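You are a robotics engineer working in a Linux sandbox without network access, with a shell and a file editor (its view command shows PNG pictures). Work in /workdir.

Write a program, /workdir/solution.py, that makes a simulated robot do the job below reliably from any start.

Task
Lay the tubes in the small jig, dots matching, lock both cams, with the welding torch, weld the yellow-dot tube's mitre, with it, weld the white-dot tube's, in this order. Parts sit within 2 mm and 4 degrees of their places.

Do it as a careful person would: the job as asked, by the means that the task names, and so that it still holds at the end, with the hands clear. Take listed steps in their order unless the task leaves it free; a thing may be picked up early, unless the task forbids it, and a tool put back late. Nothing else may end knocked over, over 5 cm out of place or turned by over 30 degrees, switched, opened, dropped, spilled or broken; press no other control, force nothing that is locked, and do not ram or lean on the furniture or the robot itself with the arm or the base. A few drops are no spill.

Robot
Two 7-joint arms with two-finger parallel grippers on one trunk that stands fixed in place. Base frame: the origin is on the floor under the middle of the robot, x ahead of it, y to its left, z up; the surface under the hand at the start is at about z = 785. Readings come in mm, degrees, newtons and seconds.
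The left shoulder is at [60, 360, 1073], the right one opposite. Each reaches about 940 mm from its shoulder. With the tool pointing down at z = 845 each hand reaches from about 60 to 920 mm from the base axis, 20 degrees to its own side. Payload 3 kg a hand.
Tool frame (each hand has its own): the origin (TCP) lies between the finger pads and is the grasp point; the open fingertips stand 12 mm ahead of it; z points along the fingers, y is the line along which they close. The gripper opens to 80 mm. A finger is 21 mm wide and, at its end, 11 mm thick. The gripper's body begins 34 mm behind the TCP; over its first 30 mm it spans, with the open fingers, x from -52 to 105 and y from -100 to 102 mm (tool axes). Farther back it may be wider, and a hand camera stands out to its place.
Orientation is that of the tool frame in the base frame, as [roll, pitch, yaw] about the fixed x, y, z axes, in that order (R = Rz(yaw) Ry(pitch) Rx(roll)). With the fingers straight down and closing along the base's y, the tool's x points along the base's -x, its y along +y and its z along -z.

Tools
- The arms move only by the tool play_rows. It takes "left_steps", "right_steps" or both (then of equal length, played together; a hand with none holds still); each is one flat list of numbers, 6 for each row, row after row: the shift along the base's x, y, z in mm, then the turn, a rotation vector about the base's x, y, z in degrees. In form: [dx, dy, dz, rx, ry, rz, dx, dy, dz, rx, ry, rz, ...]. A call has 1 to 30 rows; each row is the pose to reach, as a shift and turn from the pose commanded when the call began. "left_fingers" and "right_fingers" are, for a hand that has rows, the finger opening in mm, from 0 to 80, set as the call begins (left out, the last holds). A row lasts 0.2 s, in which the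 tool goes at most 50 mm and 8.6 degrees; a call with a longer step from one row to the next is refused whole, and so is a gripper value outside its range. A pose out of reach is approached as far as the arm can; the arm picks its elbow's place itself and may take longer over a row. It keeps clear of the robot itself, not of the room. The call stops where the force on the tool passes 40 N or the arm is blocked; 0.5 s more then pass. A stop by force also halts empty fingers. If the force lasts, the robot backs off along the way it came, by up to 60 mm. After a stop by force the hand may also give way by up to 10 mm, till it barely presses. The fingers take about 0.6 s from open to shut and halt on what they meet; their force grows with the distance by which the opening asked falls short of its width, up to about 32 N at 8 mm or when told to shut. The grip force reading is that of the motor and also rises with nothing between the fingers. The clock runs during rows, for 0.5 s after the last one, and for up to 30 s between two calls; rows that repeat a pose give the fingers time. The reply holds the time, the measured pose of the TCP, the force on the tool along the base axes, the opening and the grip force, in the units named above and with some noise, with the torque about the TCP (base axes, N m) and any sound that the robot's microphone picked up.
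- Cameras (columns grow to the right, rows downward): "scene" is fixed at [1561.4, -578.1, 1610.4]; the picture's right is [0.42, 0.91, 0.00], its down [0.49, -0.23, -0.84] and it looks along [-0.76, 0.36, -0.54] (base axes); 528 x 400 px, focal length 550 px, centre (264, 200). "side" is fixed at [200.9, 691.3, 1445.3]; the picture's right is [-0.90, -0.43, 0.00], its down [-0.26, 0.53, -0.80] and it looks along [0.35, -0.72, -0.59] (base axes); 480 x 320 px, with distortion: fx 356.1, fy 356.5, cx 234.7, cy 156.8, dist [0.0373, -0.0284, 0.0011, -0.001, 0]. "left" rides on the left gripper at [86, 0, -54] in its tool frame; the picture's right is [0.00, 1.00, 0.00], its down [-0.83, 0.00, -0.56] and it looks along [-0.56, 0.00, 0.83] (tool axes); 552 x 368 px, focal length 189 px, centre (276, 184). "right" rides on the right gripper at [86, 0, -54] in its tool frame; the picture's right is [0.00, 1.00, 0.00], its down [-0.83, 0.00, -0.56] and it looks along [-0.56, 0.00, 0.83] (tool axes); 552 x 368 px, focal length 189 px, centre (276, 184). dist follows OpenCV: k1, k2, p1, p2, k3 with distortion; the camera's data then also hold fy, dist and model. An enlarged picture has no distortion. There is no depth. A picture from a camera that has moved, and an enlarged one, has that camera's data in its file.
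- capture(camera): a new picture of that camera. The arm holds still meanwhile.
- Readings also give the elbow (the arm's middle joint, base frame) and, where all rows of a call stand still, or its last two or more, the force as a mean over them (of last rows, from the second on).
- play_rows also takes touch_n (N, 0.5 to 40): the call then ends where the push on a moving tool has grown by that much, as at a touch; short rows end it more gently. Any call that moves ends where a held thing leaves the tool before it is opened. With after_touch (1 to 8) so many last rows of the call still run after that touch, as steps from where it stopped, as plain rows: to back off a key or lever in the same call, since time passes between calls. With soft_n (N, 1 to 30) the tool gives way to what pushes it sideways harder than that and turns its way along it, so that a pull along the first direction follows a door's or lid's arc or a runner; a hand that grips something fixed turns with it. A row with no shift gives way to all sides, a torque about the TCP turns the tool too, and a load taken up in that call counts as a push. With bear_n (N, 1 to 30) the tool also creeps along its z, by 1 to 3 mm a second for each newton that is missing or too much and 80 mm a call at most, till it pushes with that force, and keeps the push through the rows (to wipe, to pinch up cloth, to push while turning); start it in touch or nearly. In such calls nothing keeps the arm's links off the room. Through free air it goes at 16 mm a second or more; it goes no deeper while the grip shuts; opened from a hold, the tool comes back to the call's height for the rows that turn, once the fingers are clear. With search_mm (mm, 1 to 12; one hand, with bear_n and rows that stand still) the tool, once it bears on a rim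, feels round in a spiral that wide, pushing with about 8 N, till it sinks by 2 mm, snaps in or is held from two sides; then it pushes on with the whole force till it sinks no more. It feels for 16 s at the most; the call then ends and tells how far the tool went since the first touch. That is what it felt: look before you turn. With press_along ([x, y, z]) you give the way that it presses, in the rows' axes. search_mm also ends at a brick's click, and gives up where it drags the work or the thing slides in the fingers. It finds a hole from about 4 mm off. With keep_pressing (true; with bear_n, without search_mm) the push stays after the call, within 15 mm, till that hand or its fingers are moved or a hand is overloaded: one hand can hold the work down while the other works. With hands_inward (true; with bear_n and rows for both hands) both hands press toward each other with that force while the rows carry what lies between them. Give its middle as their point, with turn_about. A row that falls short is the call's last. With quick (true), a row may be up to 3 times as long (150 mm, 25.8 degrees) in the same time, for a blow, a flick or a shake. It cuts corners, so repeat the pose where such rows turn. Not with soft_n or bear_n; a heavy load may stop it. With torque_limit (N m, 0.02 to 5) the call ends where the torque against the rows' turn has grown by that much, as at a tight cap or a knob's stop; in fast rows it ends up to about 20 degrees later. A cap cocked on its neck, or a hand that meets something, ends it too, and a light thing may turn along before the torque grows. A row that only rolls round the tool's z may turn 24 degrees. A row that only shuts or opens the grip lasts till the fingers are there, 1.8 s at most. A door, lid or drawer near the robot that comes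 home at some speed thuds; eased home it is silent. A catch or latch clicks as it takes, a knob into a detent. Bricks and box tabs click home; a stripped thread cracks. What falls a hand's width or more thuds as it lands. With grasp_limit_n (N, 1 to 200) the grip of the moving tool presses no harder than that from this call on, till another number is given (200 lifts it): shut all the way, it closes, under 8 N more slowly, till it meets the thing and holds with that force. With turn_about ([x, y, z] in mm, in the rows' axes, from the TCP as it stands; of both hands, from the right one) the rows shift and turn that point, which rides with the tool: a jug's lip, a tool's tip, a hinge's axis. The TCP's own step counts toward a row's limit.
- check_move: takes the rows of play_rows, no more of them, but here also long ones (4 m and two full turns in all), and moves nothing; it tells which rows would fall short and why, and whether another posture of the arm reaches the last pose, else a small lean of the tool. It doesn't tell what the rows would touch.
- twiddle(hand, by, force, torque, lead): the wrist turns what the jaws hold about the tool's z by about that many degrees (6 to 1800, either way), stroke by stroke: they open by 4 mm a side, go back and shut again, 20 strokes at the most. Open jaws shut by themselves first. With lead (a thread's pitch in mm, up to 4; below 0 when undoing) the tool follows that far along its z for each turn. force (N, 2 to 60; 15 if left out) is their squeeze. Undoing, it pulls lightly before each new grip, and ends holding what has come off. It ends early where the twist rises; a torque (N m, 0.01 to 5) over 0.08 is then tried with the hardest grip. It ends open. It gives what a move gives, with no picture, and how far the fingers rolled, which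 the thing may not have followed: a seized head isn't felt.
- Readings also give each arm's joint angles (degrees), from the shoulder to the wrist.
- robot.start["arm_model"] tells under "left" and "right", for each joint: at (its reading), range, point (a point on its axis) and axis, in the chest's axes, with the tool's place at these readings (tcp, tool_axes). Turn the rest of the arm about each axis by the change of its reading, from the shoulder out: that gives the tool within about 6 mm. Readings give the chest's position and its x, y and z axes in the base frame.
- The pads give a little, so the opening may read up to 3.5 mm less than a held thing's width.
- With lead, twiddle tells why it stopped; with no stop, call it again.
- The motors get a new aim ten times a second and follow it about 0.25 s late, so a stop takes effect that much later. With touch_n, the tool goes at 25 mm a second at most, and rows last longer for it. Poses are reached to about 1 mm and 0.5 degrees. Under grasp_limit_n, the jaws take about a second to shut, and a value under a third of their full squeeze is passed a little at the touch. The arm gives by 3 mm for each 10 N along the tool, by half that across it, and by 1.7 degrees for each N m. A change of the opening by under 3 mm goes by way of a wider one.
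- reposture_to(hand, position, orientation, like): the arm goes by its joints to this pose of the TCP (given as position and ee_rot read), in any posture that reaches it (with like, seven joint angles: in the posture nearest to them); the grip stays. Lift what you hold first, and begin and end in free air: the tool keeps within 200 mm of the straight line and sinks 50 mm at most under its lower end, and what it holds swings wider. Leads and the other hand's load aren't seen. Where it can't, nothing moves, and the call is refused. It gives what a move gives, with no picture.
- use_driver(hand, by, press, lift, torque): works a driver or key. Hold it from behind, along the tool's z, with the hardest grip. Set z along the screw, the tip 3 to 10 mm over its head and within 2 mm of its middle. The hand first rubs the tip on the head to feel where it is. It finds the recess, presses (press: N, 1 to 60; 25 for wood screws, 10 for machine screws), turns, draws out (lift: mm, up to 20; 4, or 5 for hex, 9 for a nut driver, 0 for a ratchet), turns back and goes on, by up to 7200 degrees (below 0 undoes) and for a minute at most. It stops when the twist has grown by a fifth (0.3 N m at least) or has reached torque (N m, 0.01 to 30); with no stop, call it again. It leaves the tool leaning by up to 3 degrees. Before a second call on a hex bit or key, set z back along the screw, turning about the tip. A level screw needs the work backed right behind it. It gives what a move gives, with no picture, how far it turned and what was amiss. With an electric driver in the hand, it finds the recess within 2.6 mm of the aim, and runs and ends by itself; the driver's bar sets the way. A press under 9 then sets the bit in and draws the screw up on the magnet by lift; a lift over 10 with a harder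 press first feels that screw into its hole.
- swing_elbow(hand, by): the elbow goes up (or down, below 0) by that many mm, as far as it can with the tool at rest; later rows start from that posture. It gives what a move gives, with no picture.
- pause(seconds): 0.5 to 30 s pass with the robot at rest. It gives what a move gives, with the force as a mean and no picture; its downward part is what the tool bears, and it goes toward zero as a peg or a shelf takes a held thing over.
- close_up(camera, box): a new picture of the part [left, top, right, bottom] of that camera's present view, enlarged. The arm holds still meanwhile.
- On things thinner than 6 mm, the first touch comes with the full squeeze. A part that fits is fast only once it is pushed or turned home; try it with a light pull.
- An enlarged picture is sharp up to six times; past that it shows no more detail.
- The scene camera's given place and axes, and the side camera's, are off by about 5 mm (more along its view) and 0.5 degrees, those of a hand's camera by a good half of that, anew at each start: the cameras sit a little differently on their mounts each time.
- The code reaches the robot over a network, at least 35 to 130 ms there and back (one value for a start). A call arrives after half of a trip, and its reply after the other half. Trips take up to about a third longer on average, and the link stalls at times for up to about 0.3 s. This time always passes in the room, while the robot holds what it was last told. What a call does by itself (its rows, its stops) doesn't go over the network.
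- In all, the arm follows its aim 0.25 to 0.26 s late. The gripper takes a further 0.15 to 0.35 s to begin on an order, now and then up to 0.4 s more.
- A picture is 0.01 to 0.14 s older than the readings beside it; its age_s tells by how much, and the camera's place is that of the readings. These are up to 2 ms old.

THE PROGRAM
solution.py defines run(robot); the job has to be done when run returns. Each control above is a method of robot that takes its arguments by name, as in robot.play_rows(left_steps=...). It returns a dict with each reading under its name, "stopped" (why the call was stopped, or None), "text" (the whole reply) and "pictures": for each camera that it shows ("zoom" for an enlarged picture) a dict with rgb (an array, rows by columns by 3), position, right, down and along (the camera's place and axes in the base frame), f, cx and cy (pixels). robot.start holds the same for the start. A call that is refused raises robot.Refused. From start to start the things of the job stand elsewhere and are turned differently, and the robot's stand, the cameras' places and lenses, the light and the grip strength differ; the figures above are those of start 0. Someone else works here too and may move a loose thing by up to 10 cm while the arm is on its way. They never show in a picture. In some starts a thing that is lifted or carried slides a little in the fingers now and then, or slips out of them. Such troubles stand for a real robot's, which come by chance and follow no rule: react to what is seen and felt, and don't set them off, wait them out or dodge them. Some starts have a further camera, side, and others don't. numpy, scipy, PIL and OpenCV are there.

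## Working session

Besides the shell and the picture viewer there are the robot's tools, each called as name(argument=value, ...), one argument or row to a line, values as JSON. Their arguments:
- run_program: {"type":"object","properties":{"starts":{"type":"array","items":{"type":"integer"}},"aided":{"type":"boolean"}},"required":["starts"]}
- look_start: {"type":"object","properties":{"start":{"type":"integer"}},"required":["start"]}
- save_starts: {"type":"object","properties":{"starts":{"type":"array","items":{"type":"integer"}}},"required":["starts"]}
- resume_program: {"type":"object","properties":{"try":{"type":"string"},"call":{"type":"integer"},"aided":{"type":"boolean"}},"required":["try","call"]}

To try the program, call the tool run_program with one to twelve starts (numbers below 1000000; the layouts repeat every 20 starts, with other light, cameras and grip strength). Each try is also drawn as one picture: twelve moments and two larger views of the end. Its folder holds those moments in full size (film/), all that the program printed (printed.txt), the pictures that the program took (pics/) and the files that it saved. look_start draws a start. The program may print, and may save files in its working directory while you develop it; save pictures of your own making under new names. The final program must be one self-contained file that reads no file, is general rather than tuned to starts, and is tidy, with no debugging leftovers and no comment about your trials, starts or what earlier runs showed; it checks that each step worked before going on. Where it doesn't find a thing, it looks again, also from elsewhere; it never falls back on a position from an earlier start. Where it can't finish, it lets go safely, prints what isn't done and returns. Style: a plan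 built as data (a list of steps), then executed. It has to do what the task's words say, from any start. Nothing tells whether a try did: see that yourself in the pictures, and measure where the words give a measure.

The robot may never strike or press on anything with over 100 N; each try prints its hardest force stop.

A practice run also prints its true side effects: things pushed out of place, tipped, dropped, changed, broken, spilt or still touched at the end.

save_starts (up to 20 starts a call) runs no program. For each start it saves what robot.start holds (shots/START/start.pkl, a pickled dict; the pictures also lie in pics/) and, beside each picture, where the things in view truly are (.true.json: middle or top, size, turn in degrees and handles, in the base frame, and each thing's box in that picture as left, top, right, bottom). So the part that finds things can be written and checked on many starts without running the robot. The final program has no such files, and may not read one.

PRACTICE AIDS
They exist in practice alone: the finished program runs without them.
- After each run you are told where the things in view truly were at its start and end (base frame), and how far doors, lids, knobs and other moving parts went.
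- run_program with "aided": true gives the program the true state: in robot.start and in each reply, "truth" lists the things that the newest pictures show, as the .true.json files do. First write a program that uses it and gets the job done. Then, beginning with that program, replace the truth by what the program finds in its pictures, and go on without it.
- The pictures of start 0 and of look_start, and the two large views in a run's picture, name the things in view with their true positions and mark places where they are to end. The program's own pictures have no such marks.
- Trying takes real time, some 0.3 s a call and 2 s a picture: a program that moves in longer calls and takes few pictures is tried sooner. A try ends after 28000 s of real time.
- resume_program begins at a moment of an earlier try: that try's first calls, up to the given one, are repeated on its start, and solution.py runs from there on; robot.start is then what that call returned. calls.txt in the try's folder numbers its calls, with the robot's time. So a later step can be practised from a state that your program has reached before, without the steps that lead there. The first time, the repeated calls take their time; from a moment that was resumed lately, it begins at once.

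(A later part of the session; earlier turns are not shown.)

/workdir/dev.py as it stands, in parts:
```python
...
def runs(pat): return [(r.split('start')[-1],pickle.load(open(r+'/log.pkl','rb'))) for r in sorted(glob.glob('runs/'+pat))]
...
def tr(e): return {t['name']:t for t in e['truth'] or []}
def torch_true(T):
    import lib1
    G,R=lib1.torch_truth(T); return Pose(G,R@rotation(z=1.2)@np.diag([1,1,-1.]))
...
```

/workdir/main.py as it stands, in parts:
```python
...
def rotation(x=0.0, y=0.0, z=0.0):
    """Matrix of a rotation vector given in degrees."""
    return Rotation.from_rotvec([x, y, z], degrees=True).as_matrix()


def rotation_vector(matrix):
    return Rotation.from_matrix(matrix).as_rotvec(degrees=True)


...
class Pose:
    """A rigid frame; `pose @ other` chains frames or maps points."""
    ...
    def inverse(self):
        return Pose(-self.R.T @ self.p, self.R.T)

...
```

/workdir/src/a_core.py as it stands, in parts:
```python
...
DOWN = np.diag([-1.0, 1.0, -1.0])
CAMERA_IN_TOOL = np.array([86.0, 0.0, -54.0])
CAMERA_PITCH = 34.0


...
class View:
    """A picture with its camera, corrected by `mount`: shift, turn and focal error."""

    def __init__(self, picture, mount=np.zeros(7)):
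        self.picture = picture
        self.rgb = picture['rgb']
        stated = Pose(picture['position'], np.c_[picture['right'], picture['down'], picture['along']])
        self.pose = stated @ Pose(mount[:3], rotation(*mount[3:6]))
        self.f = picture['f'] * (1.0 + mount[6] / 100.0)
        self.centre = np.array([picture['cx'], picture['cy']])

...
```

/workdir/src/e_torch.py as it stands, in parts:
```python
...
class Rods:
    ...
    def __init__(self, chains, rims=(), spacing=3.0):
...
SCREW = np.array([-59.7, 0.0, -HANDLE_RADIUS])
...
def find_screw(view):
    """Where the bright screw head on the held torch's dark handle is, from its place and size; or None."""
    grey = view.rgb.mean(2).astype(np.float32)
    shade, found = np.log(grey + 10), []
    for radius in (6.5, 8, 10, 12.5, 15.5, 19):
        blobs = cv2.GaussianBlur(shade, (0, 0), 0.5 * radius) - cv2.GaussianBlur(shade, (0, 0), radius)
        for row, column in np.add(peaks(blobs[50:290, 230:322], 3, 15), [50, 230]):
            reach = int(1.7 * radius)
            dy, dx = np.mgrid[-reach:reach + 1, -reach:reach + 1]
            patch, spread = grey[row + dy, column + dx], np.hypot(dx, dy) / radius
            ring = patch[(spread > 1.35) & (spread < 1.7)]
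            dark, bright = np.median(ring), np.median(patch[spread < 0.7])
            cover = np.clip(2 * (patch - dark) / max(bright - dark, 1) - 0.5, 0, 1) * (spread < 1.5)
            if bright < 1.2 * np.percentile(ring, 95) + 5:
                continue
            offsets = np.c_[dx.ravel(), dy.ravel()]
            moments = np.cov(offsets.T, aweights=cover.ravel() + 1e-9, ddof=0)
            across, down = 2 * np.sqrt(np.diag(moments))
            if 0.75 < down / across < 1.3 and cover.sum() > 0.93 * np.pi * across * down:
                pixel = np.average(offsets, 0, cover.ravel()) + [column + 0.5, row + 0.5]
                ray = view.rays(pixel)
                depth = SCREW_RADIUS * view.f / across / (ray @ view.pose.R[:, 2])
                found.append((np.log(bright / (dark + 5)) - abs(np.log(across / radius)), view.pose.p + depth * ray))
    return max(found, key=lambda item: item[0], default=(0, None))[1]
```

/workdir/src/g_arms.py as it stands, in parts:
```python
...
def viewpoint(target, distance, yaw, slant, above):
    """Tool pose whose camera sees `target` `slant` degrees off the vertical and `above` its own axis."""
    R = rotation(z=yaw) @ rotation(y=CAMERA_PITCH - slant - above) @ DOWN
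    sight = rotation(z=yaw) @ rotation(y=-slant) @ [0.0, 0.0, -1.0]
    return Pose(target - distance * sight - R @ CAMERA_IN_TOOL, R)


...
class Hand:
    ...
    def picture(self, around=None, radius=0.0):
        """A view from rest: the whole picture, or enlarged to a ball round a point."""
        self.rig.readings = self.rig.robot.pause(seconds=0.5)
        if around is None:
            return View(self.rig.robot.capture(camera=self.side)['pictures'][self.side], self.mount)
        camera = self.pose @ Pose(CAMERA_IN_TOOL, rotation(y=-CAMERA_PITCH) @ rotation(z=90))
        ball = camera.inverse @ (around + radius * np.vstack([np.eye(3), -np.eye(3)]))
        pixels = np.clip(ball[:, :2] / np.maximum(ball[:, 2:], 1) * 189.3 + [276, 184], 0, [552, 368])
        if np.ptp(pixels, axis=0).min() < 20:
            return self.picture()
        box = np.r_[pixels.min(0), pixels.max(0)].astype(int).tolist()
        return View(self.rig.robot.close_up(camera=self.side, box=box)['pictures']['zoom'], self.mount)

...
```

```bash
cd /workdir && cat dev.py kin.py lg.py t11.py; ls runs | tail -20
```

```text
import glob,pickle,time,numpy as np
from lg import sheet
exec(''.join(open(f).read() for f in sorted(glob.glob('/workdir/src/[a-f]_*.py'))))
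np.set_printoptions(precision=2,suppress=True,linewidth=200)
def runs(pat): return [(r.split('start')[-1],pickle.load(open(r+'/log.pkl','rb'))) for r in sorted(glob.glob('runs/'+pat))]
def pics(D,pre): return [e for e in D['log'] if e['tag'].startswith(pre)]
def tr(e): return {t['name']:t for t in e['truth'] or []}
def torch_true(T):
    import lib1
    G,R=lib1.torch_truth(T); return Pose(G,R@rotation(z=1.2)@np.diag([1,1,-1.]))
def draw(view,shape,pose,k=1,col=(0,255,0),im=None):
    im=cv2.resize(view.rgb,None,fx=k,fy=k,interpolation=cv2.INTER_CUBIC) if im is None else im
    p,t=shape.outline(pose.inverse@view.pose.p)
    for u in view.project(pose@p)*k:
        if abs(u).max()<5000: cv2.circle(im,(int(u[0]),int(u[1])),0 if k<2 else 1,col,-1)
    return im
def diff(P,Q): D=Q.inverse@P; return np.r_[D.p,rotation_vector(D.R)]
import numpy as np,pickle
from scipy.spatial.transform import Rotation as Rot
from lib1 import Rx,Ry,Rz,Rv,rv,DOWN
S=pickle.load(open('shots/0/start.pkl','rb'))
class Arm:
    def __init__(s,m,chest):
        s.at=np.array(m['at']); s.rng=np.array(m['range']); s.pt=np.array(m['point'])+chest
        s.ax=np.array(m['axis']); s.ax/=np.linalg.norm(s.ax,axis=1)[:,None]
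        s.tcp=np.array(m['tcp'])+chest; s.R0=np.array(m['tool_axes']).T
        s.K=np.array([np.cross(np.eye(3),a) for a in s.ax]); s.K2=s.K@s.K
    def fk(s,q):
        R=np.eye(3); t=np.zeros(3); P=[];A=[]
        d=np.radians(q-s.at)
        E=np.eye(3)+np.sin(d)[:,None,None]*s.K+(1-np.cos(d))[:,None,None]*s.K2
        for i in range(7):
            P.append(R@s.pt[i]+t);A.append(R@s.ax[i])
            t=t+R@(s.pt[i]-E[i]@s.pt[i]); R=R@E[i]
        return R@s.tcp+t,R@s.R0,np.array(P),np.array(A)
    def ik(s,p,R,q,it=60,gain=0.3):
        q=np.array(q,float); mid=s.rng.mean(1); half=(s.rng[:,1]-s.rng[:,0])/2
        for k in range(it):
            p1,R1,P,A=s.fk(q)
            e=np.r_[(p-p1)/300,np.radians(rv(R@R1.T))]
            J=np.vstack([np.cross(A,p1-P).T/300,A.T])
            Ji=J.T@np.linalg.inv(J@J.T+1e-3*np.eye(6))
            n=np.linalg.norm(e)
            if n>.3: e*=.3/n
            z=-gain*((q-mid)/half)**5*(k<it-8)
            q=np.clip(q+np.degrees(Ji@e+(np.eye(7)-Ji@J)@z),s.rng[:,0],s.rng[:,1])
        p1,R1,P,A=s.fk(q)
        return q,np.linalg.norm(p-p1)+3*np.linalg.norm(rv(R@R1.T))
    def margin(s,q): return np.min(np.minimum(q-s.rng[:,0],s.rng[:,1]-q)-[0,0,0,25,0,0,0])
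ARM={h:Arm(S['arm_model'][h],np.array(S['chest position'])) for h in('left','right')}
def torch_R(psi,theta,phi=0):
    # columns: a (back along the handle), t (trigger side), m
    e=np.radians(40+theta)
    a=np.array([np.cos(e),0,np.sin(e)]); t=np.array([np.sin(e),0,-np.cos(e)])
    return Rz(psi)@Rx(phi)@np.c_[a,t,np.cross(t,a)]
TIP=np.array([-251.8,75.9,0])
def hands(tip,T,sR,sL,cR=1,cL=1,aR=8):
    a,t,m=T.T; G=tip-T@TIP
    def fr(z,c,s):
        z=z*np.cos(np.radians(s))+a*np.sin(np.radians(s))
        y=t*np.sign(np.dot(np.cross(t,z),-a*c)); return np.c_[np.cross(y,z),y,z]
    return (G+aR*a,fr(-m,cR,sR)),(G-27*a+5*t,fr(m,cL,sL))
import pickle,glob,sys,numpy as np
from PIL import Image
def load(run): return pickle.load(open(f'runs/{run}/log.pkl','rb'))
def sheet(ims,cols,sc=1,out='v/m.png'):
    ims=[Image.fromarray(np.ascontiguousarray(i)) if not isinstance(i,Image.Image) else i for i in ims]
    ims=[im.convert('RGB').resize((int(im.width*sc),int(im.height*sc)),Image.LANCZOS) for im in ims]
    w=max(i.width for i in ims);h=max(i.height for i in ims)
    M=Image.new('RGB',(w*cols,h*((len(ims)+cols-1)//cols)))
    for i,im in enumerate(ims): M.paste(im,((i%cols)*w,(i//cols)*h))
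    M.save(out)
if __name__=='__main__':
    L=load(sys.argv[1])['log']; print([e['tag'] for e in L]); sheet([e['pic']['rgb'] for e in L],4,.7)
from dev import *
import sys
ims=[]
for r in sys.argv[1:]:
  for name,D in runs(r):
    print('==',name)
    for i,e in enumerate(D['log']):
        if 'steady' in e['tag'] and 'line_up' not in e['tag']:
            try: h=Pose(*e['right']).inverse@torch_true(tr(e))
            except KeyError: print(i,'no truth'); continue
            S=find_screw(View(e['pic'],e['mount']))
            print(i,e['n'],e['tag'][:22],h.p,Rotation.from_matrix(h.R).as_euler('xyz',degrees=True),'screw',h@SCREW,None if S is None else Pose(*e['right']).inverse@S)
            if S is None or abs(h@SCREW-[68,0,-19])[2]>12: ims.append(e['pic']['rgb'])
if ims: sheet(ims[:8],4,.7)
020_start3
020_start4
021_start10
021_start11
021_start12
021_start13
021_start14
021_start21
021_start22
021_start23
021_start24
021_start27
021_start28
021_start29
022_start5
023_start5
024_start12
024_start3
024_start4
024_start7
```

View /workdir/start0/pics/000_scene.png

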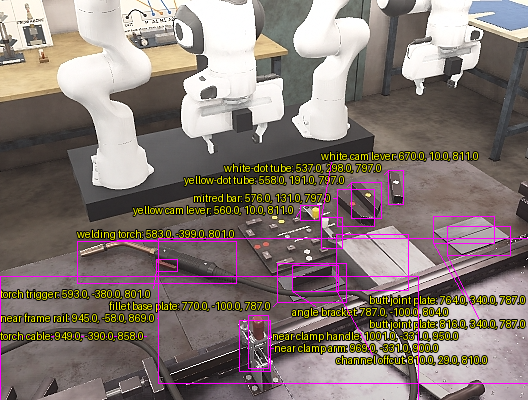

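```bash
cd /workdir && python3 rep.py '024*'; ls runs/024_start12; tail -120 runs/024_start12/log.txt | cut -c1-230
```

```text
== runs/024_start12
   #154 measure_tip : left hand out of reach, approached as far as the arm can: row 9 (row 9: joint 5, 6 at its end (1 is at the shoulder); short by 5.0 mm and 2.0 degrees)
   #184 flaws:yellow : left hand out of reach, approached as far as the arm can: row 10 (row 10: joint 1, 5, 6, 7 at its end (1 is at the shoulder); short by 8.0 mm and 4.0 
   #187 flaws:yellow : left hand out of reach, approached as far as the arm can: row 3 (row 3: joint 5, 6 at its end (1 is at the shoulder); short by 29.0 mm and 1.0 degrees
   real s 762.51
== runs/024_start3
   #39 < pick_part:red None
   #178 measure_tip : left hand out of reach, approached as far as the arm can: row 6 (row 6: joint 3, 6 at its end (1 is at the shoulder); short by 7.0 mm and 3.0 degrees)
   #182 reach_trigger : left hand out of reach, approached as far as the arm can: row 2 (row 2: joint 3, 6 at its end (1 is at the shoulder); short by 10.0 mm and 3.0 degrees
   #182 < reach_trigger False
   #183 leave_seam : left hand out of reach, approached as far as the arm can: row 5 (row 5: joint 3, 6 at its end (1 is at the shoulder); short by 19.0 mm and 0.0 degrees
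   #187 put_torch_back : left hand out of reach, approached as far as the arm can: row 9 (row 9: joint 6, 7 at its end (1 is at the shoulder); short by 9.0 mm and 2.0 degrees)
   #193 pick_torch : left hand out of reach, approached as far as the arm can: row 2 (row 2: joint 6, 7 at its end (1 is at the shoulder); short by 10.0 mm and 2.0 degrees
   #294 < line_up:white False
   #294 < weld_run:white False
   real s 1265.73
== runs/024_start4
   real s 645.36
== runs/024_start7
   #41 < pick_part:red None
   real s 844.56
calls.txt
film
film.png
log.pkl
log.txt
pics
printed.txt
solution.py
    #162 pic 33 right
   < torch_is_steady True tip in hand [263.31 -81.15   1.35] <[ 7.6  0.  -1.6] [   3.    -0.3 -179.2]>
   #163 298.50 play (l 7 (509.50 -145.60 1053.30) F (2.80 0.40 -0.40) gap 70.90 q (152 -97 -94 105 -144 -1 74)) (r 7 (534.60 -142.00 1078.70) F (-3.40 0.20 -7.20) gap 34.40 q (-17 10 18 127 81 95 -100)) 
   > torch_is_steady
    #165 pic 34 right
   < torch_is_steady True tip in hand [262.96 -82.28  -1.77] <[ 7.6 -0.  -1.7] [   3.1   -1.  -179.5]>
   #166 301.80 play (l 7 (506.90 -144.80 1055.30) F (3.20 0.50 -0.90) gap 71.00 q (152 -98 -93 106 -145 0 74)) (r 7 (533.80 -140.80 1079.20) F (-2.80 -0.40 -5.70) gap 34.40 q (-16 10 18 128 82 95 -100)) 
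   > torch_is_steady
    #168 pic 35 right
   < torch_is_steady True tip in hand [263.37 -80.98  -1.  ] <[ 7.6  0.  -1.7] [   3.    -0.8 -179.2]>
   #169 305.00 play (l 7 (508.80 -144.40 1053.60) F (2.60 1.20 0.20) gap 70.90 q (152 -97 -94 105 -144 -1 73)) (r 7 (535.20 -139.70 1079.60) F (-2.20 -1.20 -6.00) gap 34.40 q (-16 10 18 127 82 95 -100)) 
   > torch_is_steady
    #171 pic 36 right
   < torch_is_steady True tip in hand [263.39 -80.91  -1.41] <[ 7.6  0.  -1.7] [   3.    -0.9 -179.2]>
  < line_up:yellow True
  #172 310.60 play (l 19 (520.70 -131.60 1054.50) F (1.50 0.10 -1.70) gap 70.50 q (151 -95 -95 104 -142 -3 73)) (r 19 (546.10 -128.00 1078.40) F (-0.90 0.10 -4.80) gap 34.40 q (-15 12 18 125 82 94 -99)) !! heard: click
 < weld_run:yellow True
 > weld_run:yellow
  > line_up:yellow
   > torch_is_steady
    #174 pic 37 right
   < torch_is_steady True tip in hand [263.43 -80.69  -3.49] <[ 7.6  0.  -1.7] [   2.9   -1.4 -179.1]>
   #175 313.80 play (l 7 (519.60 -131.20 1053.90) F (2.70 1.70 0.50) gap 70.80 q (150 -97 -94 105 -143 -2 72)) (r 7 (545.70 -127.00 1079.70) F (-1.50 -0.90 -6.20) gap 34.40 q (-15 12 18 125 82 93 -99)) 
   > torch_is_steady
    #177 pic 38 right
   < torch_is_steady True tip in hand [263.19 -81.56  -1.07] <[ 7.6  0.  -1.7] [   3.    -0.9 -179.3]>
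   #178 317.10 play (l 7 (518.60 -132.60 1053.80) F (3.10 0.30 -0.30) gap 70.90 q (151 -96 -95 105 -142 -2 72)) (r 7 (545.20 -128.30 1079.10) F (-2.60 -0.10 -6.60) gap 34.40 q (-15 12 18 125 82 94 -99)) 
   > torch_is_steady
    #180 pic 39 right
   < torch_is_steady True tip in hand [263.27 -81.28  -1.91] <[ 7.6  0.  -1.7] [   3.    -1.  -179.3]>
  < line_up:yellow True
  #181 322.70 play (l 19 (531.40 -121.40 1053.90) F (0.30 0.90 -2.10) gap 70.80 q (150 -94 -96 104 -139 -5 72)) (r 19 (557.90 -117.10 1079.30) F (-0.90 -2.40 -5.40) gap 34.40 q (-14 14 19 123 83 92 -98)) !! heard: click
 < weld_run:yellow True
 > leave_seam
  #182 325.70 play (l 12 (506.00 26.50 1055.60) F (0.10 1.10 -0.30) gap 70.20 q (126 -86 -101 122 -136 -14 70)) 
  #183 328.50 play (r 11 (558.10 -207.90 1129.50) F (0.30 0.70 -6.50) gap 34.40 q (-21 9 14 121 77 103 -93)) 
 < leave_seam None
 > flaws:yellow
  #184 331.20 play (l 17 (469.20 -48.60 999.30) F (0.40 0.00 -0.40) gap 70.20 q (163 -39 -122 101 -162 -31 116)) !! left hand out of reach, approached as far as the arm can: row 10 (row 10: joint 1, 5, 6, 7 at its end (1 is at the
  #186 pic 40 left
  #187 333.60 play (l 7 (466.60 -0.40 1015.00) F (0.50 0.20 -0.20) gap 70.20 q (151 -37 -115 107 -164 -32 115)) !! left hand out of reach, approached as far as the arm can: row 3 (row 3: joint 5, 6 at its end (1 is at the shoulder
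 < flaws:yellow ()
< weld:yellow None
> weld:white
 > take_torch
  > torch_is_steady
   #189 pic 41 right
  < torch_is_steady True tip in hand [263.53 -80.44  -1.28] <[ 7.6  0.1 -1.7] [   2.9   -0.9 -179.1]>
 < take_torch None
 > aim_torch:white
  #190 337.40 play (r 10 (674.80 -116.90 1117.10) F (0.00 0.00 -6.80) gap 34.40 q (-11 27 17 98 79 88 -87)) 
  > torch_is_steady
   #192 pic 42 right
  < torch_is_steady True tip in hand [263.72 -79.8   -2.12] <[ 7.6  0.1 -1.7] [   2.9   -1.1 -178.9]>
  > measure_tip
   #193 339.60 play (l 2 (466.50 -1.10 1015.00) F (-0.30 0.20 -0.40) gap 70.20 q (152 -38 -115 107 -164 -33 115)) 
   #194 345.90 repo (l 0 (466.60 -0.80 1014.90) F (-0.20 -0.80 0.00) gap 70.20 q (79 -3 -43 137 70 37 -98)) 
   #195 351.70 play (l 13 (455.70 -59.80 1054.70) F (0.50 -0.30 0.50) gap 70.20 q (-40 -34 94 129 126 5 -87)) 
   #197 pic 43 left
   > torch_is_steady
    #199 pic 44 right
   < torch_is_steady True tip in hand [263.79 -79.58  -1.64] <[ 7.6  0.1 -1.7] [   2.9   -0.9 -178.9]>
   #200 357.00 play (l 12 (579.30 2.20 1051.50) F (1.20 0.90 1.20) gap 70.20 q (-91 -27 106 117 90 74 -118)) 
   #202 pic 45 left
  < measure_tip True tip in hand [263.87 -80.38  -4.94] <[ 7.9  0.1 -1.8] [   2.6   -1.6 -179.1]>
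  #203 361.20 play (r 7 (685.70 -126.80 1081.80) F (-0.20 -0.30 -6.70) gap 34.40 q (-11 31 17 96 78 89 -89)) 
 < aim_torch:white True
 > reach_trigger
  #204 364.90 play (l 16 (655.50 -83.30 1052.80) F (0.30 0.80 0.00) gap 70.20 q (-112 -38 130 107 135 83 -102)) 
  #205 367.50 play (l 10 (665.70 -131.10 1053.00) F (-0.10 -0.40 0.50) gap 70.20 q (-112 -43 133 99 138 78 -100)) 
  #206 369.10 play (l 5 (660.10 -131.00 1055.60) F (0.90 1.00 -0.90) gap 70.50 q (-112 -41 133 100 138 78 -100)) 
 < reach_trigger True
 > weld_run:white
  > line_up:white
   > torch_is_steady
    #208 pic 46 right
   < torch_is_steady True tip in hand [263.5  -81.61  -4.67] <[ 7.9  0.  -1.8] [   2.7   -1.6 -179.3]>
   #209 372.30 play (l 7 (658.90 -130.60 1055.30) F (2.90 0.90 0.20) gap 70.70 q (-112 -42 133 100 138 78 -100)) (r 7 (684.60 -125.10 1080.70) F (-2.70 -1.80 -5.80) gap 34.40 q (-11 31 17 96 78 88 -89)) 
   > torch_is_steady
    #211 pic 47 right
   < torch_is_steady True tip in hand [263.71 -80.92  -4.51] <[ 7.9  0.1 -1.8] [   2.7   -1.5 -179.2]>
   #212 375.60 play (l 7 (660.10 -131.50 1055.50) F (1.40 -0.70 -1.20) gap 70.70 q (-112 -42 132 100 138 79 -99)) (r 7 (685.50 -126.00 1080.90) F (-2.20 0.20 -4.70) gap 34.40 q (-11 31 17 96 78 89 -89)) 
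   > torch_is_steady
    #214 pic 48 right
   < torch_is_steady True tip in hand [264.   -79.93  -5.29] <[ 7.9  0.1 -1.8] [   2.6   -1.6 -179. ]>
  < line_up:white True
  #215 381.40 play (l 19 (648.80 -120.00 1055.30) F (2.50 0.50 -0.60) gap 70.50 q (-111 -39 132 104 137 79 -101)) (r 19 (674.70 -114.20 1081.30) F (-1.80 -0.80 -5.10) gap 34.40 q (-11 30 17 99 79 87 -90)) !! heard: click
 < weld_run:white True
 > weld_run:white
  > line_up:white
   > torch_is_steady
    #217 pic 49 right
   < torch_is_steady True tip in hand [263.81 -80.56  -5.07] <[ 7.9  0.1 -1.8] [   2.6   -1.6 -179.1]>
  < line_up:white True
  #218 387.00 play (l 19 (637.80 -107.60 1054.60) F (2.00 0.80 -1.70) gap 70.50 q (-110 -37 131 107 136 80 -103)) (r 19 (662.80 -102.90 1080.90) F (-1.70 -1.70 -5.90) gap 34.40 q (-11 28 18 101 80 86 -91)) !! heard: click
 < weld_run:white True
 > leave_seam
  #219 389.80 play (l 11 (616.20 41.10 1047.40) F (-0.30 -0.30 0.40) gap 70.40 q (-113 -28 123 124 124 93 -108)) 
  #220 392.60 play (r 11 (662.60 -192.60 1131.80) F (0.00 0.20 -6.80) gap 34.40 q (-17 23 15 100 76 96 -87)) 
 < leave_seam None
 > flaws:white
  #221 396.50 play (l 17 (583.40 -92.30 967.10) F (0.90 1.30 0.30) gap 70.40 q (-89 -49 111 99 75 66 -92)) 
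  #223 pic 50 left
  #224 399.70 play (l 7 (583.20 57.40 1016.80) F (-0.20 -0.80 -0.50) gap 70.40 q (-83 -37 98 114 66 69 -103)) 
 < flaws:white ()
< weld:white None
> put_torch_back
 #225 404.90 play (l 23 (541.00 440.10 1055.80) F (0.40 0.30 0.40) gap 70.40 q (-97 -51 73 127 49 78 -46)) 
 #226 410.20 play (r 23 (528.70 -305.50 1054.20) F (-1.10 0.40 -5.30) gap 34.40 q (-23 19 9 111 50 112 -74)) 
 #227 415.40 play (r 23 (527.90 -305.30 1004.10) F (-1.10 0.00 -6.90) gap 34.40 q (-17 3 9 126 39 77 -68)) 
 #228 420.20 play (r 21 (528.80 -306.60 892.70) F (-0.70 0.50 -6.10) gap 34.40 q (-11 5 17 143 -3 31 -27)) 
 #229 424.60 play (r 19 (527.80 -303.90 801.60) F (0.30 -1.40 -0.20) gap 34.40 q (-8 19 13 141 -12 20 -20)) 
 #230 427.20 play (r 4 (527.40 -303.90 802.50) F (0.80 -0.60 1.10) gap 59.70 q (-8 19 13 141 -12 20 -20)) 
 #231 429.40 play (r 8 (527.20 -306.50 900.00) F (-0.40 -0.10 -0.70) gap 59.70 q (-11 4 18 142 -1 33 -28)) 
< put_torch_back None
> withdraw
 #232 430.40 play (l 2 (539.30 440.00 1054.30) F (0.20 0.20 0.40) gap 70.40 q (-97 -51 73 127 49 78 -46)) 
 #233 432.80 play (r 9 (540.20 -438.40 1055.50) F (-0.40 -0.40 0.10) gap 59.70 q (-19 -9 10 131 2 58 -11)) 
< withdraw None
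real s 762.51
```

```bash
cd /workdir && head -c 1500 runs/024_start3/calls.txt; echo; python3 t11.py '024_start3' '024_start7' | cut -c1-170; cat > t12.py <<'E'
from dev import *
A=[]
for name,D in runs('024*'):
    for e in D['log']:
        p=e['pic']; st=Pose(p['position'],np.c_[p['right'],p['down'],p['along']])
        c=Pose(*e[e['hand']]).inverse@st
        A.append(np.r_[c.p,rotation_vector((rotation(y=-34)@rotation(z=90)).T@c.R)])
A=np.array(A); np.set_printoptions(precision=3); print(np.median(A,0),A.std(0))
E
python3 t12.py
```

```text
1 2.4 s play_rows
2 4.5 s play_rows
3 5.6 s pause
4 5.8 s close_up
5 8.4 s play_rows
6 9.6 s pause
7 9.7 s capture
8 13.4 s play_rows
9 14.5 s pause
10 14.7 s capture
11 18.5 s play_rows
12 22.2 s play_rows
13 23.3 s pause
14 23.5 s capture
15 31.6 s play_rows
16 36.4 s play_rows
17 37.5 s pause
18 37.7 s capture
19 41.8 s play_rows
20 42.9 s pause
21 43.1 s capture
22 46.7 s play_rows
23 47.9 s pause
24 48.0 s capture
25 51.9 s play_rows
26 53.0 s pause
27 53.2 s capture
28 58.2 s play_rows
29 59.4 s pause
30 59.6 s close_up
31 63.4 s play_rows
32 64.6 s pause
33 64.7 s close_up
34 70.2 s play_rows
35 71.3 s pause
36 71.5 s close_up
37 80.1 s play_rows
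38 81.2 s pause
39 81.4 s capture
40 85.3 s play_rows
41 89.1 s play_rows
42 90.2 s pause
43 90.4 s close_up
44 94.2 s play_rows
45 95.4 s pause
46 95.5 s close_up
47 101.0 s play_rows
48 102.1 s pause
49 102.3 s close_up
50 108.0 s play_rows
51 111.7 s reposture_to
52 115.4 s play_rows
53 116.5 s pause
54 116.7 s capture
55 117.9 s play_rows
56 118.9 s play_rows
57 120.0 s play_rows
58 121.4 s play_rows
59 123.1 s play_rows
60 127.9 s play_rows
61 129.1 s pause
62 129.2 s capture
63 131.9 s play_rows
64 133.0 s play_rows
65 134.0 s play_rows
66 136.3 s play_rows
67 137.7 s play_rows
68 139.6 s play_rows
69 141.2 s play_rows
70 142.3 s pause
71 142.5 s capture
72 147.4 s play_rows
73 152.3 s play_rows
74 153.4 s pause
75 153.5 s capture
76 154.7 s play_rows
77 155.8 s play_rows
78 156.8 s play_rows
79 158.3 s play_rows
80 160.
== 3
32 161 take_torch/torch_is_st [ 7.46 -0.24  0.73] [  2.55   2.28 179.75] screw [ 67.85  -1.33 -15.37] [ 69.24   0.31 -17.76]
33 163 weld:yellow/take_torch [ 7.46 -0.24  0.73] [  2.55   2.28 179.75] screw [ 67.85  -1.33 -15.37] [ 69.24   0.32 -17.76]
34 166 weld:yellow/aim_torch: [8.26 0.01 2.17] [   2.23    7.65 -180.  ] screw [69.89 -0.71 -8.21] [ 70.45   0.99 -11.65]
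35 169 weld:yellow/aim_torch: [7.   0.09 3.93] [   1.92   12.3  -179.66] screw [69.27 -0.17 -1.42] [71.12  1.18 -6.54]
36 172 weld:yellow/aim_torch: [7.15 0.01 4.4 ] [   2.02   15.74 -179.44] screw [69.63 -0.03  2.8 ] [70.76  1.63 -1.74]
38 177 weld:yellow/aim_torch: [ 6.82 -0.21  5.22] [   2.06   15.97 -179.48] screw [69.3  -0.31  3.87] [70.91  1.68 -1.84]
40 186 weld:yellow/take_torch [ 7.05 -0.28  4.99] [   1.95   16.19 -179.35] screw [69.54 -0.2   3.89] [70.75  1.53 -0.93]
43 207 weld:yellow/take_torch [ 6.77 -0.21 -0.5 ] [   2.05    2.07 -179.64] screw [ 67.1   -0.49 -16.82] [ 68.03   1.23 -19.11]
44 210 weld:yellow/aim_torch: [5.89 0.06 0.03] [   2.08    4.8  -179.53] screw [ 66.93  -0.11 -13.39] [ 68.36   1.36 -15.79]
45 213 weld:yellow/aim_torch: [ 6.3  -0.02  1.29] [   1.97    6.93 -179.25] screw [67.79  0.15 -9.86] [ 69.24   1.62 -12.93]
46 216 weld:yellow/aim_torch: [6.37 0.06 2.05] [   1.87    8.31 -179.28] screw [68.12  0.23 -7.62] [ 69.32   1.8  -11.58]
48 223 weld:yellow/aim_torch: [6.29 0.09 2.04] [   1.72    8.82 -179.27] screw [68.12  0.32 -7.09] [ 69.14   1.94 -10.8 ]
55 250 weld:white/take_torch/ [6.91 0.02 2.3 ] [   1.7     9.34 -179.08] screw [68.82  0.46 -6.26] [ 69.79   2.1  -10.76]
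56 253 weld:white/aim_torch:w [6.18 0.09 2.21] [   1.59    9.85 -178.84] screw [68.16  0.83 -5.79] [ 69.51   2.07 -10.48]
58 260 weld:white/aim_torch:w [5.94 0.17 2.18] [   1.76   10.3  -178.94] screw [67.98  0.75 -5.35] [ 69.53   2.07 -10.04]
69 298 weld:white/take_torch/ [6.65 0.3  2.41] [   1.84   10.92 -179.06] screw [68.78  0.72 -4.44] [69.58  2.16 -9.23]
70 301 weld:white/aim_torch:w [6.49 0.05 2.75] [   1.77   10.78 -179.01] screw [68.59  0.56 -4.25] [69.25  2.12 -9.43]
72 308 weld:white/aim_torch:w [6.59 0.04 2.77] [   1.98   11.06 -178.8 ] screw [68.73  0.7  -3.92] [69.23  2.15 -9.15]
== 7
31 155 take_torch/torch_is_st [ 5.68  0.04 -1.42] [  1.77  -0.04 179.23] screw [ 65.35  -1.33 -19.96] [ 66.86   0.   -22.  ]
32 157 weld:yellow/take_torch [ 5.68  0.04 -1.42] [  2.27  -0.16 179.23] screw [ 65.31  -1.5  -20.08] [ 66.86   0.01 -22.03]
33 160 weld:yellow/aim_torch: [ 5.89 -0.21 -1.61] [  1.76  -0.07 179.17] screw [ 65.55  -1.64 -20.17] [ 66.5    0.13 -21.87]
35 167 weld:yellow/aim_torch: [ 5.75 -0.32 -1.97] [  1.77  -0.03 179.39] screw [ 65.43  -1.53 -20.49] [ 66.68   0.17 -22.11]
47 209 weld:white/take_torch/ [ 6.26 -0.78 -1.1 ] [  1.88  -0.38 179.68] screw [ 65.83  -1.71 -19.99] [ 66.33   0.32 -21.75]
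48 212 weld:white/aim_torch:w [ 6.07 -0.82 -0.99] [  1.93  -0.46 179.69] screw [ 65.62  -1.77 -19.96] [ 66.51   0.79 -21.93]
50 219 weld:white/aim_torch:w [ 6.07 -0.82 -0.99] [  1.93  -0.46 179.69] screw [ 65.62  -1.77 -19.96] [ 66.38   0.8  -21.58]
[ 86.018   0.284 -54.489  -0.214   0.011   0.007] [0.467 0.706 0.365 0.043 0.051 0.044]
```

```bash
cd /workdir && cat > t12.py <<'E'
from dev import *
np.set_printoptions(precision=3)
for name,D in runs('024*'):
  for h in('left','right'):
    A=[]
    for e in D['log']:
        if e['hand']!=h: continue
        p=e['pic']; st=Pose(p['position'],np.c_[p['right'],p['down'],p['along']])
        c=Pose(*e[e['hand']]).inverse@st
        A.append(np.r_[c.p,rotation_vector((rotation(y=-34)@rotation(z=90)).T@c.R)]); m=e['mount']
    A=np.array(A); print(name,h,np.median(A,0),A.std(0),m)
print({k:v for k,v in D['log'][0]['pic'].items() if k!='rgb'})
E
python3 t12.py; grep -n "weld:yellow" -A60 runs/024_start3/log.txt | grep -E "#[0-9]+ [0-9]" | head -30 | cut -c1-200
```

```text
12 left [ 85.758  -0.169 -54.596  -0.287   0.005   0.03 ] [0.407 0.357 0.296 0.05  0.057 0.056] [ 1.609 -0.758 -3.277 -0.046 -0.173  0.005 -0.089]
12 right [ 86.079   1.182 -54.171  -0.162   0.009  -0.07 ] [0.492 0.427 0.431 0.052 0.037 0.038] [-2.411 -0.441 -1.318 -0.202  0.071  0.065 -0.055]
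3 left [ 85.644  -0.04  -54.508  -0.216   0.038  -0.012] [0.324 0.402 0.251 0.031 0.033 0.027] [-0.781  3.089  1.753 -0.142 -0.251 -0.119  0.26 ]
3 right [ 86.061   1.079 -54.306  -0.204   0.035   0.018] [0.487 0.397 0.338 0.019 0.04  0.03 ] [ 0.746 -1.27  -0.165 -0.164 -0.09  -0.002 -0.002]
4 left nan nan [ 0.746 -1.27  -0.165 -0.164 -0.09  -0.002 -0.002]
4 right [ 86.611  -0.738 -55.036  -0.228   0.035   0.018] [0.499 0.731 0.116 0.033 0.038 0.029] [-0.283  0.178 -3.387 -0.032 -0.056 -0.028  0.001]
7 left [ 85.813   0.029 -54.548  -0.223  -0.027   0.018] [0.348 0.377 0.207 0.041 0.037 0.032] [ 3.087  1.122 -6.06  -0.084 -0.105 -0.053  0.073]
7 right [ 86.148   1.027 -54.256  -0.21   -0.03    0.012] [0.368 0.438 0.385 0.02  0.039 0.025] [-0.768  0.247 -2.394  0.066 -0.181 -0.036 -0.107]
{'position': array([ 481.2, -149.1, 1176.9]), 'right': array([-0.343,  0.94 ,  0.001]), 'down': array([0.837, 0.305, 0.454]), 'along': array([ 0.426,  0.156, -0.891]), 'f': 298.9, 'cx': 300.5, 'cy': 290.6, 'age_s': 0.043}
232-  #164 313.40 play (r 13 (691.60 -166.40 1119.70) F (0.00 0.40 -7.10) gap 34.60 q (-38 40 48 91 58 83 -79)) 
236-  #167 316.00 play (r 3 (689.70 -166.80 1119.60) F (0.10 -0.10 -7.10) gap 34.60 q (-36 41 47 88 53 86 -76)) 
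240-  #170 318.70 play (r 3 (692.00 -166.70 1119.30) F (0.20 -0.20 -7.00) gap 34.60 q (-34 41 46 84 49 88 -74)) 
245-   #173 324.50 play (l 19 (471.40 -90.20 1053.30) F (0.80 -0.40 -0.20) gap 30.30 q (-61 -16 111 141 12 -20 9)) 
250-   #178 329.10 play (l 13 (524.90 -63.10 1056.10) F (0.40 -0.90 0.10) gap 30.30 q (-137 -15 163 122 -74 -32 53)) !! left hand out of reach, approached as far as the arm can: row 6 (row 6: joint 3,
253-  #181 334.50 play (r 10 (687.20 -208.50 1076.70) F (0.40 -0.50 -7.10) gap 34.60 q (-36 43 44 86 47 90 -78)) 
256-  #182 336.00 play (l 16 (525.80 -64.10 1056.20) F (-0.80 0.50 -0.20) gap 70.10 q (-137 -15 163 122 -75 -32 54)) !! left hand out of reach, approached as far as the arm can: row 2 (row 2: joint 3,
259-  #183 337.60 play (l 12 (517.00 -35.10 1076.90) F (0.50 0.10 -0.60) gap 70.10 q (-137 -10 160 125 -81 -33 58)) !! left hand out of reach, approached as far as the arm can: row 5 (row 5: joint 3, 
260-  #184 340.50 play (r 11 (686.90 -297.60 1126.50) F (0.70 0.80 -6.90) gap 34.60 q (-42 43 43 79 46 101 -74)) 
267-   #187 344.90 play (l 23 (521.60 130.60 1064.40) F (0.30 1.30 0.00) gap 70.10 q (-82 -7 93 121 -132 -32 118)) !! left hand out of reach, approached as far as the arm can: row 9 (row 9: joint 6, 7
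268-   #188 351.40 play (r 29 (676.50 -347.70 1025.00) F (0.80 0.10 -6.00) gap 34.60 q (-38 39 33 83 29 93 -59)) 
269-   #189 357.80 play (r 29 (676.00 -347.10 891.50) F (-0.10 -0.70 -7.00) gap 34.60 q (-14 25 16 112 -10 42 -29)) 
270-   #190 362.20 play (r 19 (678.90 -345.70 803.60) F (0.60 1.40 1.80) gap 34.50 q (-11 36 13 110 -13 34 -26)) 
271-   #191 364.90 play (r 4 (678.60 -345.60 803.90) F (0.30 0.20 -0.30) gap 59.60 q (-12 36 13 110 -13 34 -26)) 
272-   #192 367.20 play (r 8 (675.80 -346.40 899.90) F (-0.80 0.00 -0.20) gap 59.60 q (-13 25 16 112 -9 44 -28)) 
275-   #193 368.20 play (l 16 (523.10 133.80 1064.40) F (0.20 -0.30 1.30) gap 70.10 q (-82 -8 92 121 -132 -32 118)) !! left hand out of reach, approached as far as the arm can: row 2 (row 2: joint 6, 
277-    #194 371.10 play (r 11 (653.90 -411.70 1136.80) F (0.10 0.50 0.50) gap 59.60 q (-14 13 12 89 -6 87 -21)) 
281-   #197 377.20 play (r 12 (679.20 -343.90 856.80) F (-0.30 0.10 0.10) gap 59.60 q (-13 29 15 111 -11 39 -28)) 
283-   #200 379.70 play (r 2 (676.30 -345.80 836.40) F (-0.10 -0.10 -0.70) gap 59.60 q (-12 31 14 112 -13 37 -27)) 
284-   #201 381.80 play (r 7 (677.80 -345.90 802.10) F (0.00 -0.30 0.50) gap 59.60 q (-11 36 13 111 -13 34 -27)) 
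285-   #202 383.60 play (r 4 (677.60 -345.90 802.60) F (-2.30 -0.30 1.40) gap 34.40 q (-11 36 13 111 -13 34 -27)) 
366-  #251 472.90 play (r 7 (751.60 -184.70 1131.40) F (0.50 -1.80 -6.40) gap 34.60 q (-30 50 46 68 44 87 -84)) 
371-   #254 475.40 play (l 2 (598.00 8.70 1017.60) F (0.30 -0.70 0.90) gap 70.30 q (-36 41 75 111 -27 46 -42)) 
372-   #255 477.90 repo (l 0 (598.00 8.90 1017.30) F (0.90 -0.10 0.20) gap 70.30 q (11 15 18 111 21 44 -74)) 
373-   #256 482.30 play (l 19 (589.30 -123.20 1049.10) F (1.00 -0.30 -0.20) gap 70.30 q (71 25 -21 113 51 -15 -30)) 
378-   #261 488.00 play (l 12 (708.10 -51.50 1047.50) F (-0.30 0.40 -0.10) gap 70.30 q (-27 65 75 91 -17 34 -61)) 
381-  #264 492.60 play (r 8 (765.30 -196.80 1094.70) F (0.40 -0.30 -6.90) gap 34.60 q (-28 56 44 63 42 89 -85)) 
384-  #265 496.10 play (l 14 (743.50 -148.30 1063.30) F (0.00 0.20 0.00) gap 70.30 q (-13 91 90 80 -3 12 -77)) 
385-  #266 498.90 play (l 11 (754.20 -198.60 1065.00) F (0.00 0.10 -0.50) gap 70.30 q (-2 90 89 65 0 15 -79)) 
386-  #267 500.60 play (l 5 (749.40 -200.60 1065.90) F (2.30 -0.80 0.00) gap 70.70 q (-3 89 89 66 0 14 -79)) 
numpy/_core/fromnumeric.py:3860: RuntimeWarning: Mean of empty slice.
  return _methods._mean(a, axis=axis, dtype=dtype,
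numpy/_core/_methods.py:144: RuntimeWarning: invalid value encountered in scalar divide
  ret = ret.dtype.type(ret / rcount)
numpy/_core/_methods.py:222: RuntimeWarning: Degrees of freedom <= 0 for slice
  ret = _var(a, axis=axis, dtype=dtype, out=out, ddof=ddof,
numpy/_core/_methods.py:180: RuntimeWarning: invalid value encountered in divide
  arrmean = um.true_divide(arrmean, div, out=arrmean,
numpy/_core/_methods.py:214: RuntimeWarning: invalid value encountered in scalar divide
  ret = ret.dtype.type(ret / rcount)
```

```bash
cd /workdir && cp -r src old/src_024 && python3 - <<'E'
import re
p='src/a_core.py'; s=open(p).read()
s=s.replace('''CAMERA_IN_TOOL = np.array([86.0, 0.0, -54.0])
CAMERA_PITCH = 34.0
''','''CAMERA_PITCH = 34.2
CAMERA_IN_TOOL = Pose([86.0, 0.0, -54.4], rotation(y=-CAMERA_PITCH) @ rotation(z=90))
''')
s=s.replace('''    def __init__(self, picture, mount=np.zeros(7)):
        self.picture = picture
        self.rgb = picture['rgb']
        stated = Pose(picture['position'], np.c_[picture['right'], picture['down'], picture['along']])
''','''    def __init__(self, picture, mount, stated=None):
        self.picture = picture
        self.rgb = picture['rgb']
        stated = stated or Pose(picture['position'], np.c_[picture['right'], picture['down'], picture['along']])
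''')
open(p,'w').write(s)
p='src/g_arms.py'; s=open(p).read()
s=s.replace("R @ CAMERA_IN_TOOL, R)","R @ CAMERA_IN_TOOL.p, R)")
s=s.replace("camera = self.pose @ Pose(CAMERA_IN_TOOL, rotation(y=-CAMERA_PITCH) @ rotation(z=90))\n        ball = camera.inverse @ (","ball = (self.pose @ CAMERA_IN_TOOL).inverse @ (")
open(p,'w').write(s)
p='src/e_torch.py'; s=open(p).read()
s=s.replace("view.f / across /","view.f / (across - 0.6) /")
open(p,'w').write(s)
E
cat > t11.py <<'E'
from dev import *
import sys
for r in sys.argv[1:]:
  for name,D in runs(r):
    print('==',name); last=None
    for i,e in enumerate(D['log']):
        if 'steady' in e['tag']:
            S=find_screw(View(e['pic'],e['mount'],CAMERA_IN_TOOL))
            try: h=Pose(*e['right']).inverse@torch_true(tr(e))
            except KeyError: print(i,e['n'],'no truth',S); continue
            print(i,e['n'],e['tag'][-28:-16],h.p,Rotation.from_matrix(h.R).as_euler('xyz',degrees=True),'screw',S,None if S is None else S-h@SCREW)
E
python3 t11.py 024_start3 024_start12 | cut -c1-150
```

```text
== 3
32 161 take_torch [ 7.46 -0.24  0.73] [  2.55   2.28 179.75] screw [ 67.96  -0.91 -15.85] [ 0.11  0.42 -0.48]
33 163 w/take_torch [ 7.46 -0.24  0.73] [  2.55   2.28 179.75] screw [ 67.96  -0.9  -15.85] [ 0.11  0.43 -0.49]
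34 166 torch:yellow [8.26 0.01 2.17] [   2.23    7.65 -180.  ] screw [69.31 -0.38 -9.37] [-0.58  0.33 -1.16]
35 169 torch:yellow [7.   0.09 3.93] [   1.92   12.3  -179.66] screw [69.74 -0.02 -3.18] [ 0.47  0.15 -1.76]
36 172 torch:yellow [7.15 0.01 4.4 ] [   2.02   15.74 -179.44] screw [69.47  0.24  1.85] [-0.16  0.26 -0.95]
38 177 /measure_tip [ 6.82 -0.21  5.22] [   2.06   15.97 -179.48] screw [69.59  0.28  1.85] [ 0.29  0.59 -2.02]
40 186 w/take_torch [ 7.05 -0.28  4.99] [   1.95   16.19 -179.35] screw [69.34  0.29  2.78] [-0.19  0.49 -1.11]
43 207 w/take_torch [ 6.77 -0.21 -0.5 ] [   2.05    2.07 -179.64] screw [ 66.79   0.   -17.29] [-0.31  0.49 -0.47]
44 210 torch:yellow [5.89 0.06 0.03] [   2.08    4.8  -179.53] screw [ 67.34   0.33 -13.44] [ 0.41  0.44 -0.05]
45 213 torch:yellow [ 6.3  -0.02  1.29] [   1.97    6.93 -179.25] screw [ 67.74   0.51 -10.66] [-0.05  0.36 -0.8 ]
46 216 torch:yellow [6.37 0.06 2.05] [   1.87    8.31 -179.28] screw [68.15  0.66 -9.19] [ 0.04  0.43 -1.57]
48 223 /measure_tip [6.29 0.09 2.04] [   1.72    8.82 -179.27] screw [68.12  0.71 -8.37] [-0.    0.39 -1.28]
50 232 ne_up:yellow [6.56 0.46 1.76] [   1.86    9.22 -179.17] screw [68.12  0.76 -7.99] [-0.33 -0.   -1.06]
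51 235 ne_up:yellow [ 6.11 -0.13  1.47] [   1.78    9.24 -179.08] screw [68.17  0.77 -8.04] [ 0.16  0.48 -0.84]
52 238 ne_up:yellow [ 6.85 -0.28  1.8 ] [   1.86    9.21 -179.07] screw [68.35  0.79 -8.38] [-0.39  0.67 -1.49]
53 241 ne_up:yellow [6.2  0.28 1.25] [   1.88    9.23 -179.07] screw [68.25  0.79 -8.09] [ 0.16  0.11 -0.67]
55 250 e/take_torch [6.91 0.02 2.3 ] [   1.7     9.34 -179.08] screw [68.34  0.83 -8.08] [-0.48  0.37 -1.81]
56 253 _torch:white [6.18 0.09 2.21] [   1.59    9.85 -178.84] screw [68.52  0.86 -7.86] [ 0.36  0.03 -2.07]
58 260 /measure_tip [5.94 0.17 2.18] [   1.76   10.3  -178.94] screw [68.53  0.85 -7.37] [ 0.55  0.1  -2.02]
60 269 ine_up:white [6.4  0.36 2.45] [   1.66   10.34 -179.05] screw [68.3   0.89 -6.37] [-0.15  0.02 -1.34]
61 272 ine_up:white [6.02 0.05 2.5 ] [   1.81   10.56 -178.97] screw [68.6   0.85 -6.62] [ 0.5   0.26 -1.88]
62 275 ine_up:white [ 6.31 -0.14  2.44] [   1.66   10.44 -178.99] screw [68.75  0.92 -7.3 ] [ 0.38  0.5  -2.37]
63 278 ine_up:white [ 6.28 -0.04  2.97] [   1.74   10.64 -178.83] screw [68.77  0.94 -7.23] [ 0.4   0.27 -3.05]
64 281 ine_up:white [6.53 0.47 1.98] [   1.86   10.82 -178.9 ] screw [68.66  0.95 -6.75] [ 0.02 -0.12 -1.77]
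65 284 ine_up:white [ 6.12 -0.22  2.26] [   1.75   10.68 -178.82] screw [68.65  0.95 -6.73] [ 0.44  0.45 -1.88]
66 287 ine_up:white [6.55 0.35 2.8 ] [   1.86   10.82 -178.9 ] screw [68.65  0.96 -6.67] [-0.01  0.02 -2.51]
67 290 ine_up:white [6.63 0.2  2.06] [   1.86   10.82 -178.9 ] screw [68.76  0.93 -6.53] [ 0.02  0.14 -1.63]
68 293 ine_up:white [ 6.74 -0.54  1.95] [   2.03   10.94 -178.71] screw [68.58  0.99 -6.38] [-0.28  0.8  -1.5 ]
69 298 e/take_torch [6.65 0.3  2.41] [   1.84   10.92 -179.06] screw [68.64  1.01 -6.4 ] [-0.14  0.29 -1.96]
70 301 _torch:white [6.49 0.05 2.75] [   1.77   10.78 -179.01] screw [68.66  1.02 -6.42] [ 0.07  0.46 -2.17]
72 308 /measure_tip [6.59 0.04 2.77] [   1.98   11.06 -178.8 ] screw [68.64  1.06 -6.1 ] [-0.09  0.36 -2.17]
74 317 ine_up:white [6.21 0.63 2.17] [   1.44   11.49 -179.13] screw [68.62  1.13 -5.9 ] [ 0.22  0.02 -1.84]
75 320 ine_up:white [5.92 0.26 2.74] [   1.96   11.07 -178.8 ] screw [68.6   1.14 -5.8 ] [ 0.54  0.22 -1.87]
76 323 ine_up:white [ 6.33 -0.12  2.89] [   1.41   11.32 -178.64] screw [68.71  1.11 -5.78] [ 0.22  0.21 -2.26]
== 12
27 143 take_torch [ 8.21  0.24 -3.15] [  3.61  -0.16 179.91] screw [ 67.66  -1.29 -21.72] [-0.2  -0.27  0.07]
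28 145 w/take_torch [ 8.21  0.24 -3.15] [  3.61  -0.16 179.91] screw [ 67.51  -1.25 -21.62] [-0.35 -0.23  0.16]
29 148 torch:yellow [ 8.38 -0.18 -3.45] [   3.48   -0.62 -179.96] screw [ 67.65  -1.03 -22.61] [-0.23  0.23 -0.05]
31 153 /measure_tip [ 8.72 -0.34 -3.47] [   3.49   -0.58 -179.75] screw [ 67.7   -0.98 -22.5 ] [-0.53  0.23  0.04]
33 162 ne_up:yellow [ 8.35 -0.07 -3.48] [   3.21   -0.6  -179.83] screw [ 67.61  -0.86 -22.37] [-0.25  0.08  0.19]
34 165 ne_up:yellow [ 8.81 -0.04 -3.44] [   3.04   -0.89 -179.88] screw [ 67.38  -0.71 -22.65] [-0.84  0.19  0.19]
35 168 ne_up:yellow [ 8.82  0.33 -3.49] [   3.07   -0.79 -179.67] screw [ 67.41  -0.72 -22.63] [-0.86 -0.4   0.15]
36 171 ne_up:yellow [ 8.89 -0.29 -3.8 ] [   2.88   -0.96 -179.63] screw [ 67.41  -0.61 -23.  ] [-0.86  0.22  0.27]
37 174 ne_up:yellow [ 8.72 -0.34 -3.43] [   3.48   -1.19 -179.53] screw [ 67.28  -0.55 -22.79] [-0.74  0.43  0.34]
38 177 ne_up:yellow [ 9.26 -0.17 -3.34] [   2.88   -0.96 -179.63] screw [ 67.3   -0.53 -22.84] [-1.35  0.17 -0.02]
39 180 ne_up:yellow [ 8.4   0.37 -3.22] [   3.4    -1.14 -179.63] screw [ 67.29  -0.52 -22.86] [-0.45 -0.17  0.01]
41 189 e/take_torch [ 8.73  0.08 -3.45] [   3.13   -1.24 -179.49] screw [ 67.41  -0.44 -23.25] [-0.61 -0.04 -0.04]
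42 192 _torch:white [ 9.    0.24 -3.1 ] [   3.02   -1.18 -179.52] screw [ 67.42  -0.42 -23.23] [-0.9  -0.18 -0.44]
44 199 /measure_tip [ 9.06  0.32 -3.08] [   3.02   -1.18 -179.52] screw [ 67.51  -0.36 -23.17] [-0.87 -0.2  -0.39]
46 208 ine_up:white [ 8.83 -0.29 -3.32] [   3.21   -1.2  -179.41] screw [ 67.41  -0.27 -22.95] [-0.72  0.45  0.09]
47 211 ine_up:white [ 8.76  0.11 -3.9 ] [   3.16   -0.97 -179.44] screw [ 67.36  -0.24 -22.93] [-0.79  0.09  0.45]
48 214 ine_up:white [ 8.9   0.15 -3.27] [   3.09   -1.26 -179.41] screw [ 67.5   -0.22 -23.15] [-0.69  0.01 -0.1 ]
49 217 ine_up:white [ 8.65  0.46 -3.98] [   3.14   -1.03 -179.44] screw [ 67.52  -0.2  -23.16] [-0.5  -0.22  0.36]
```

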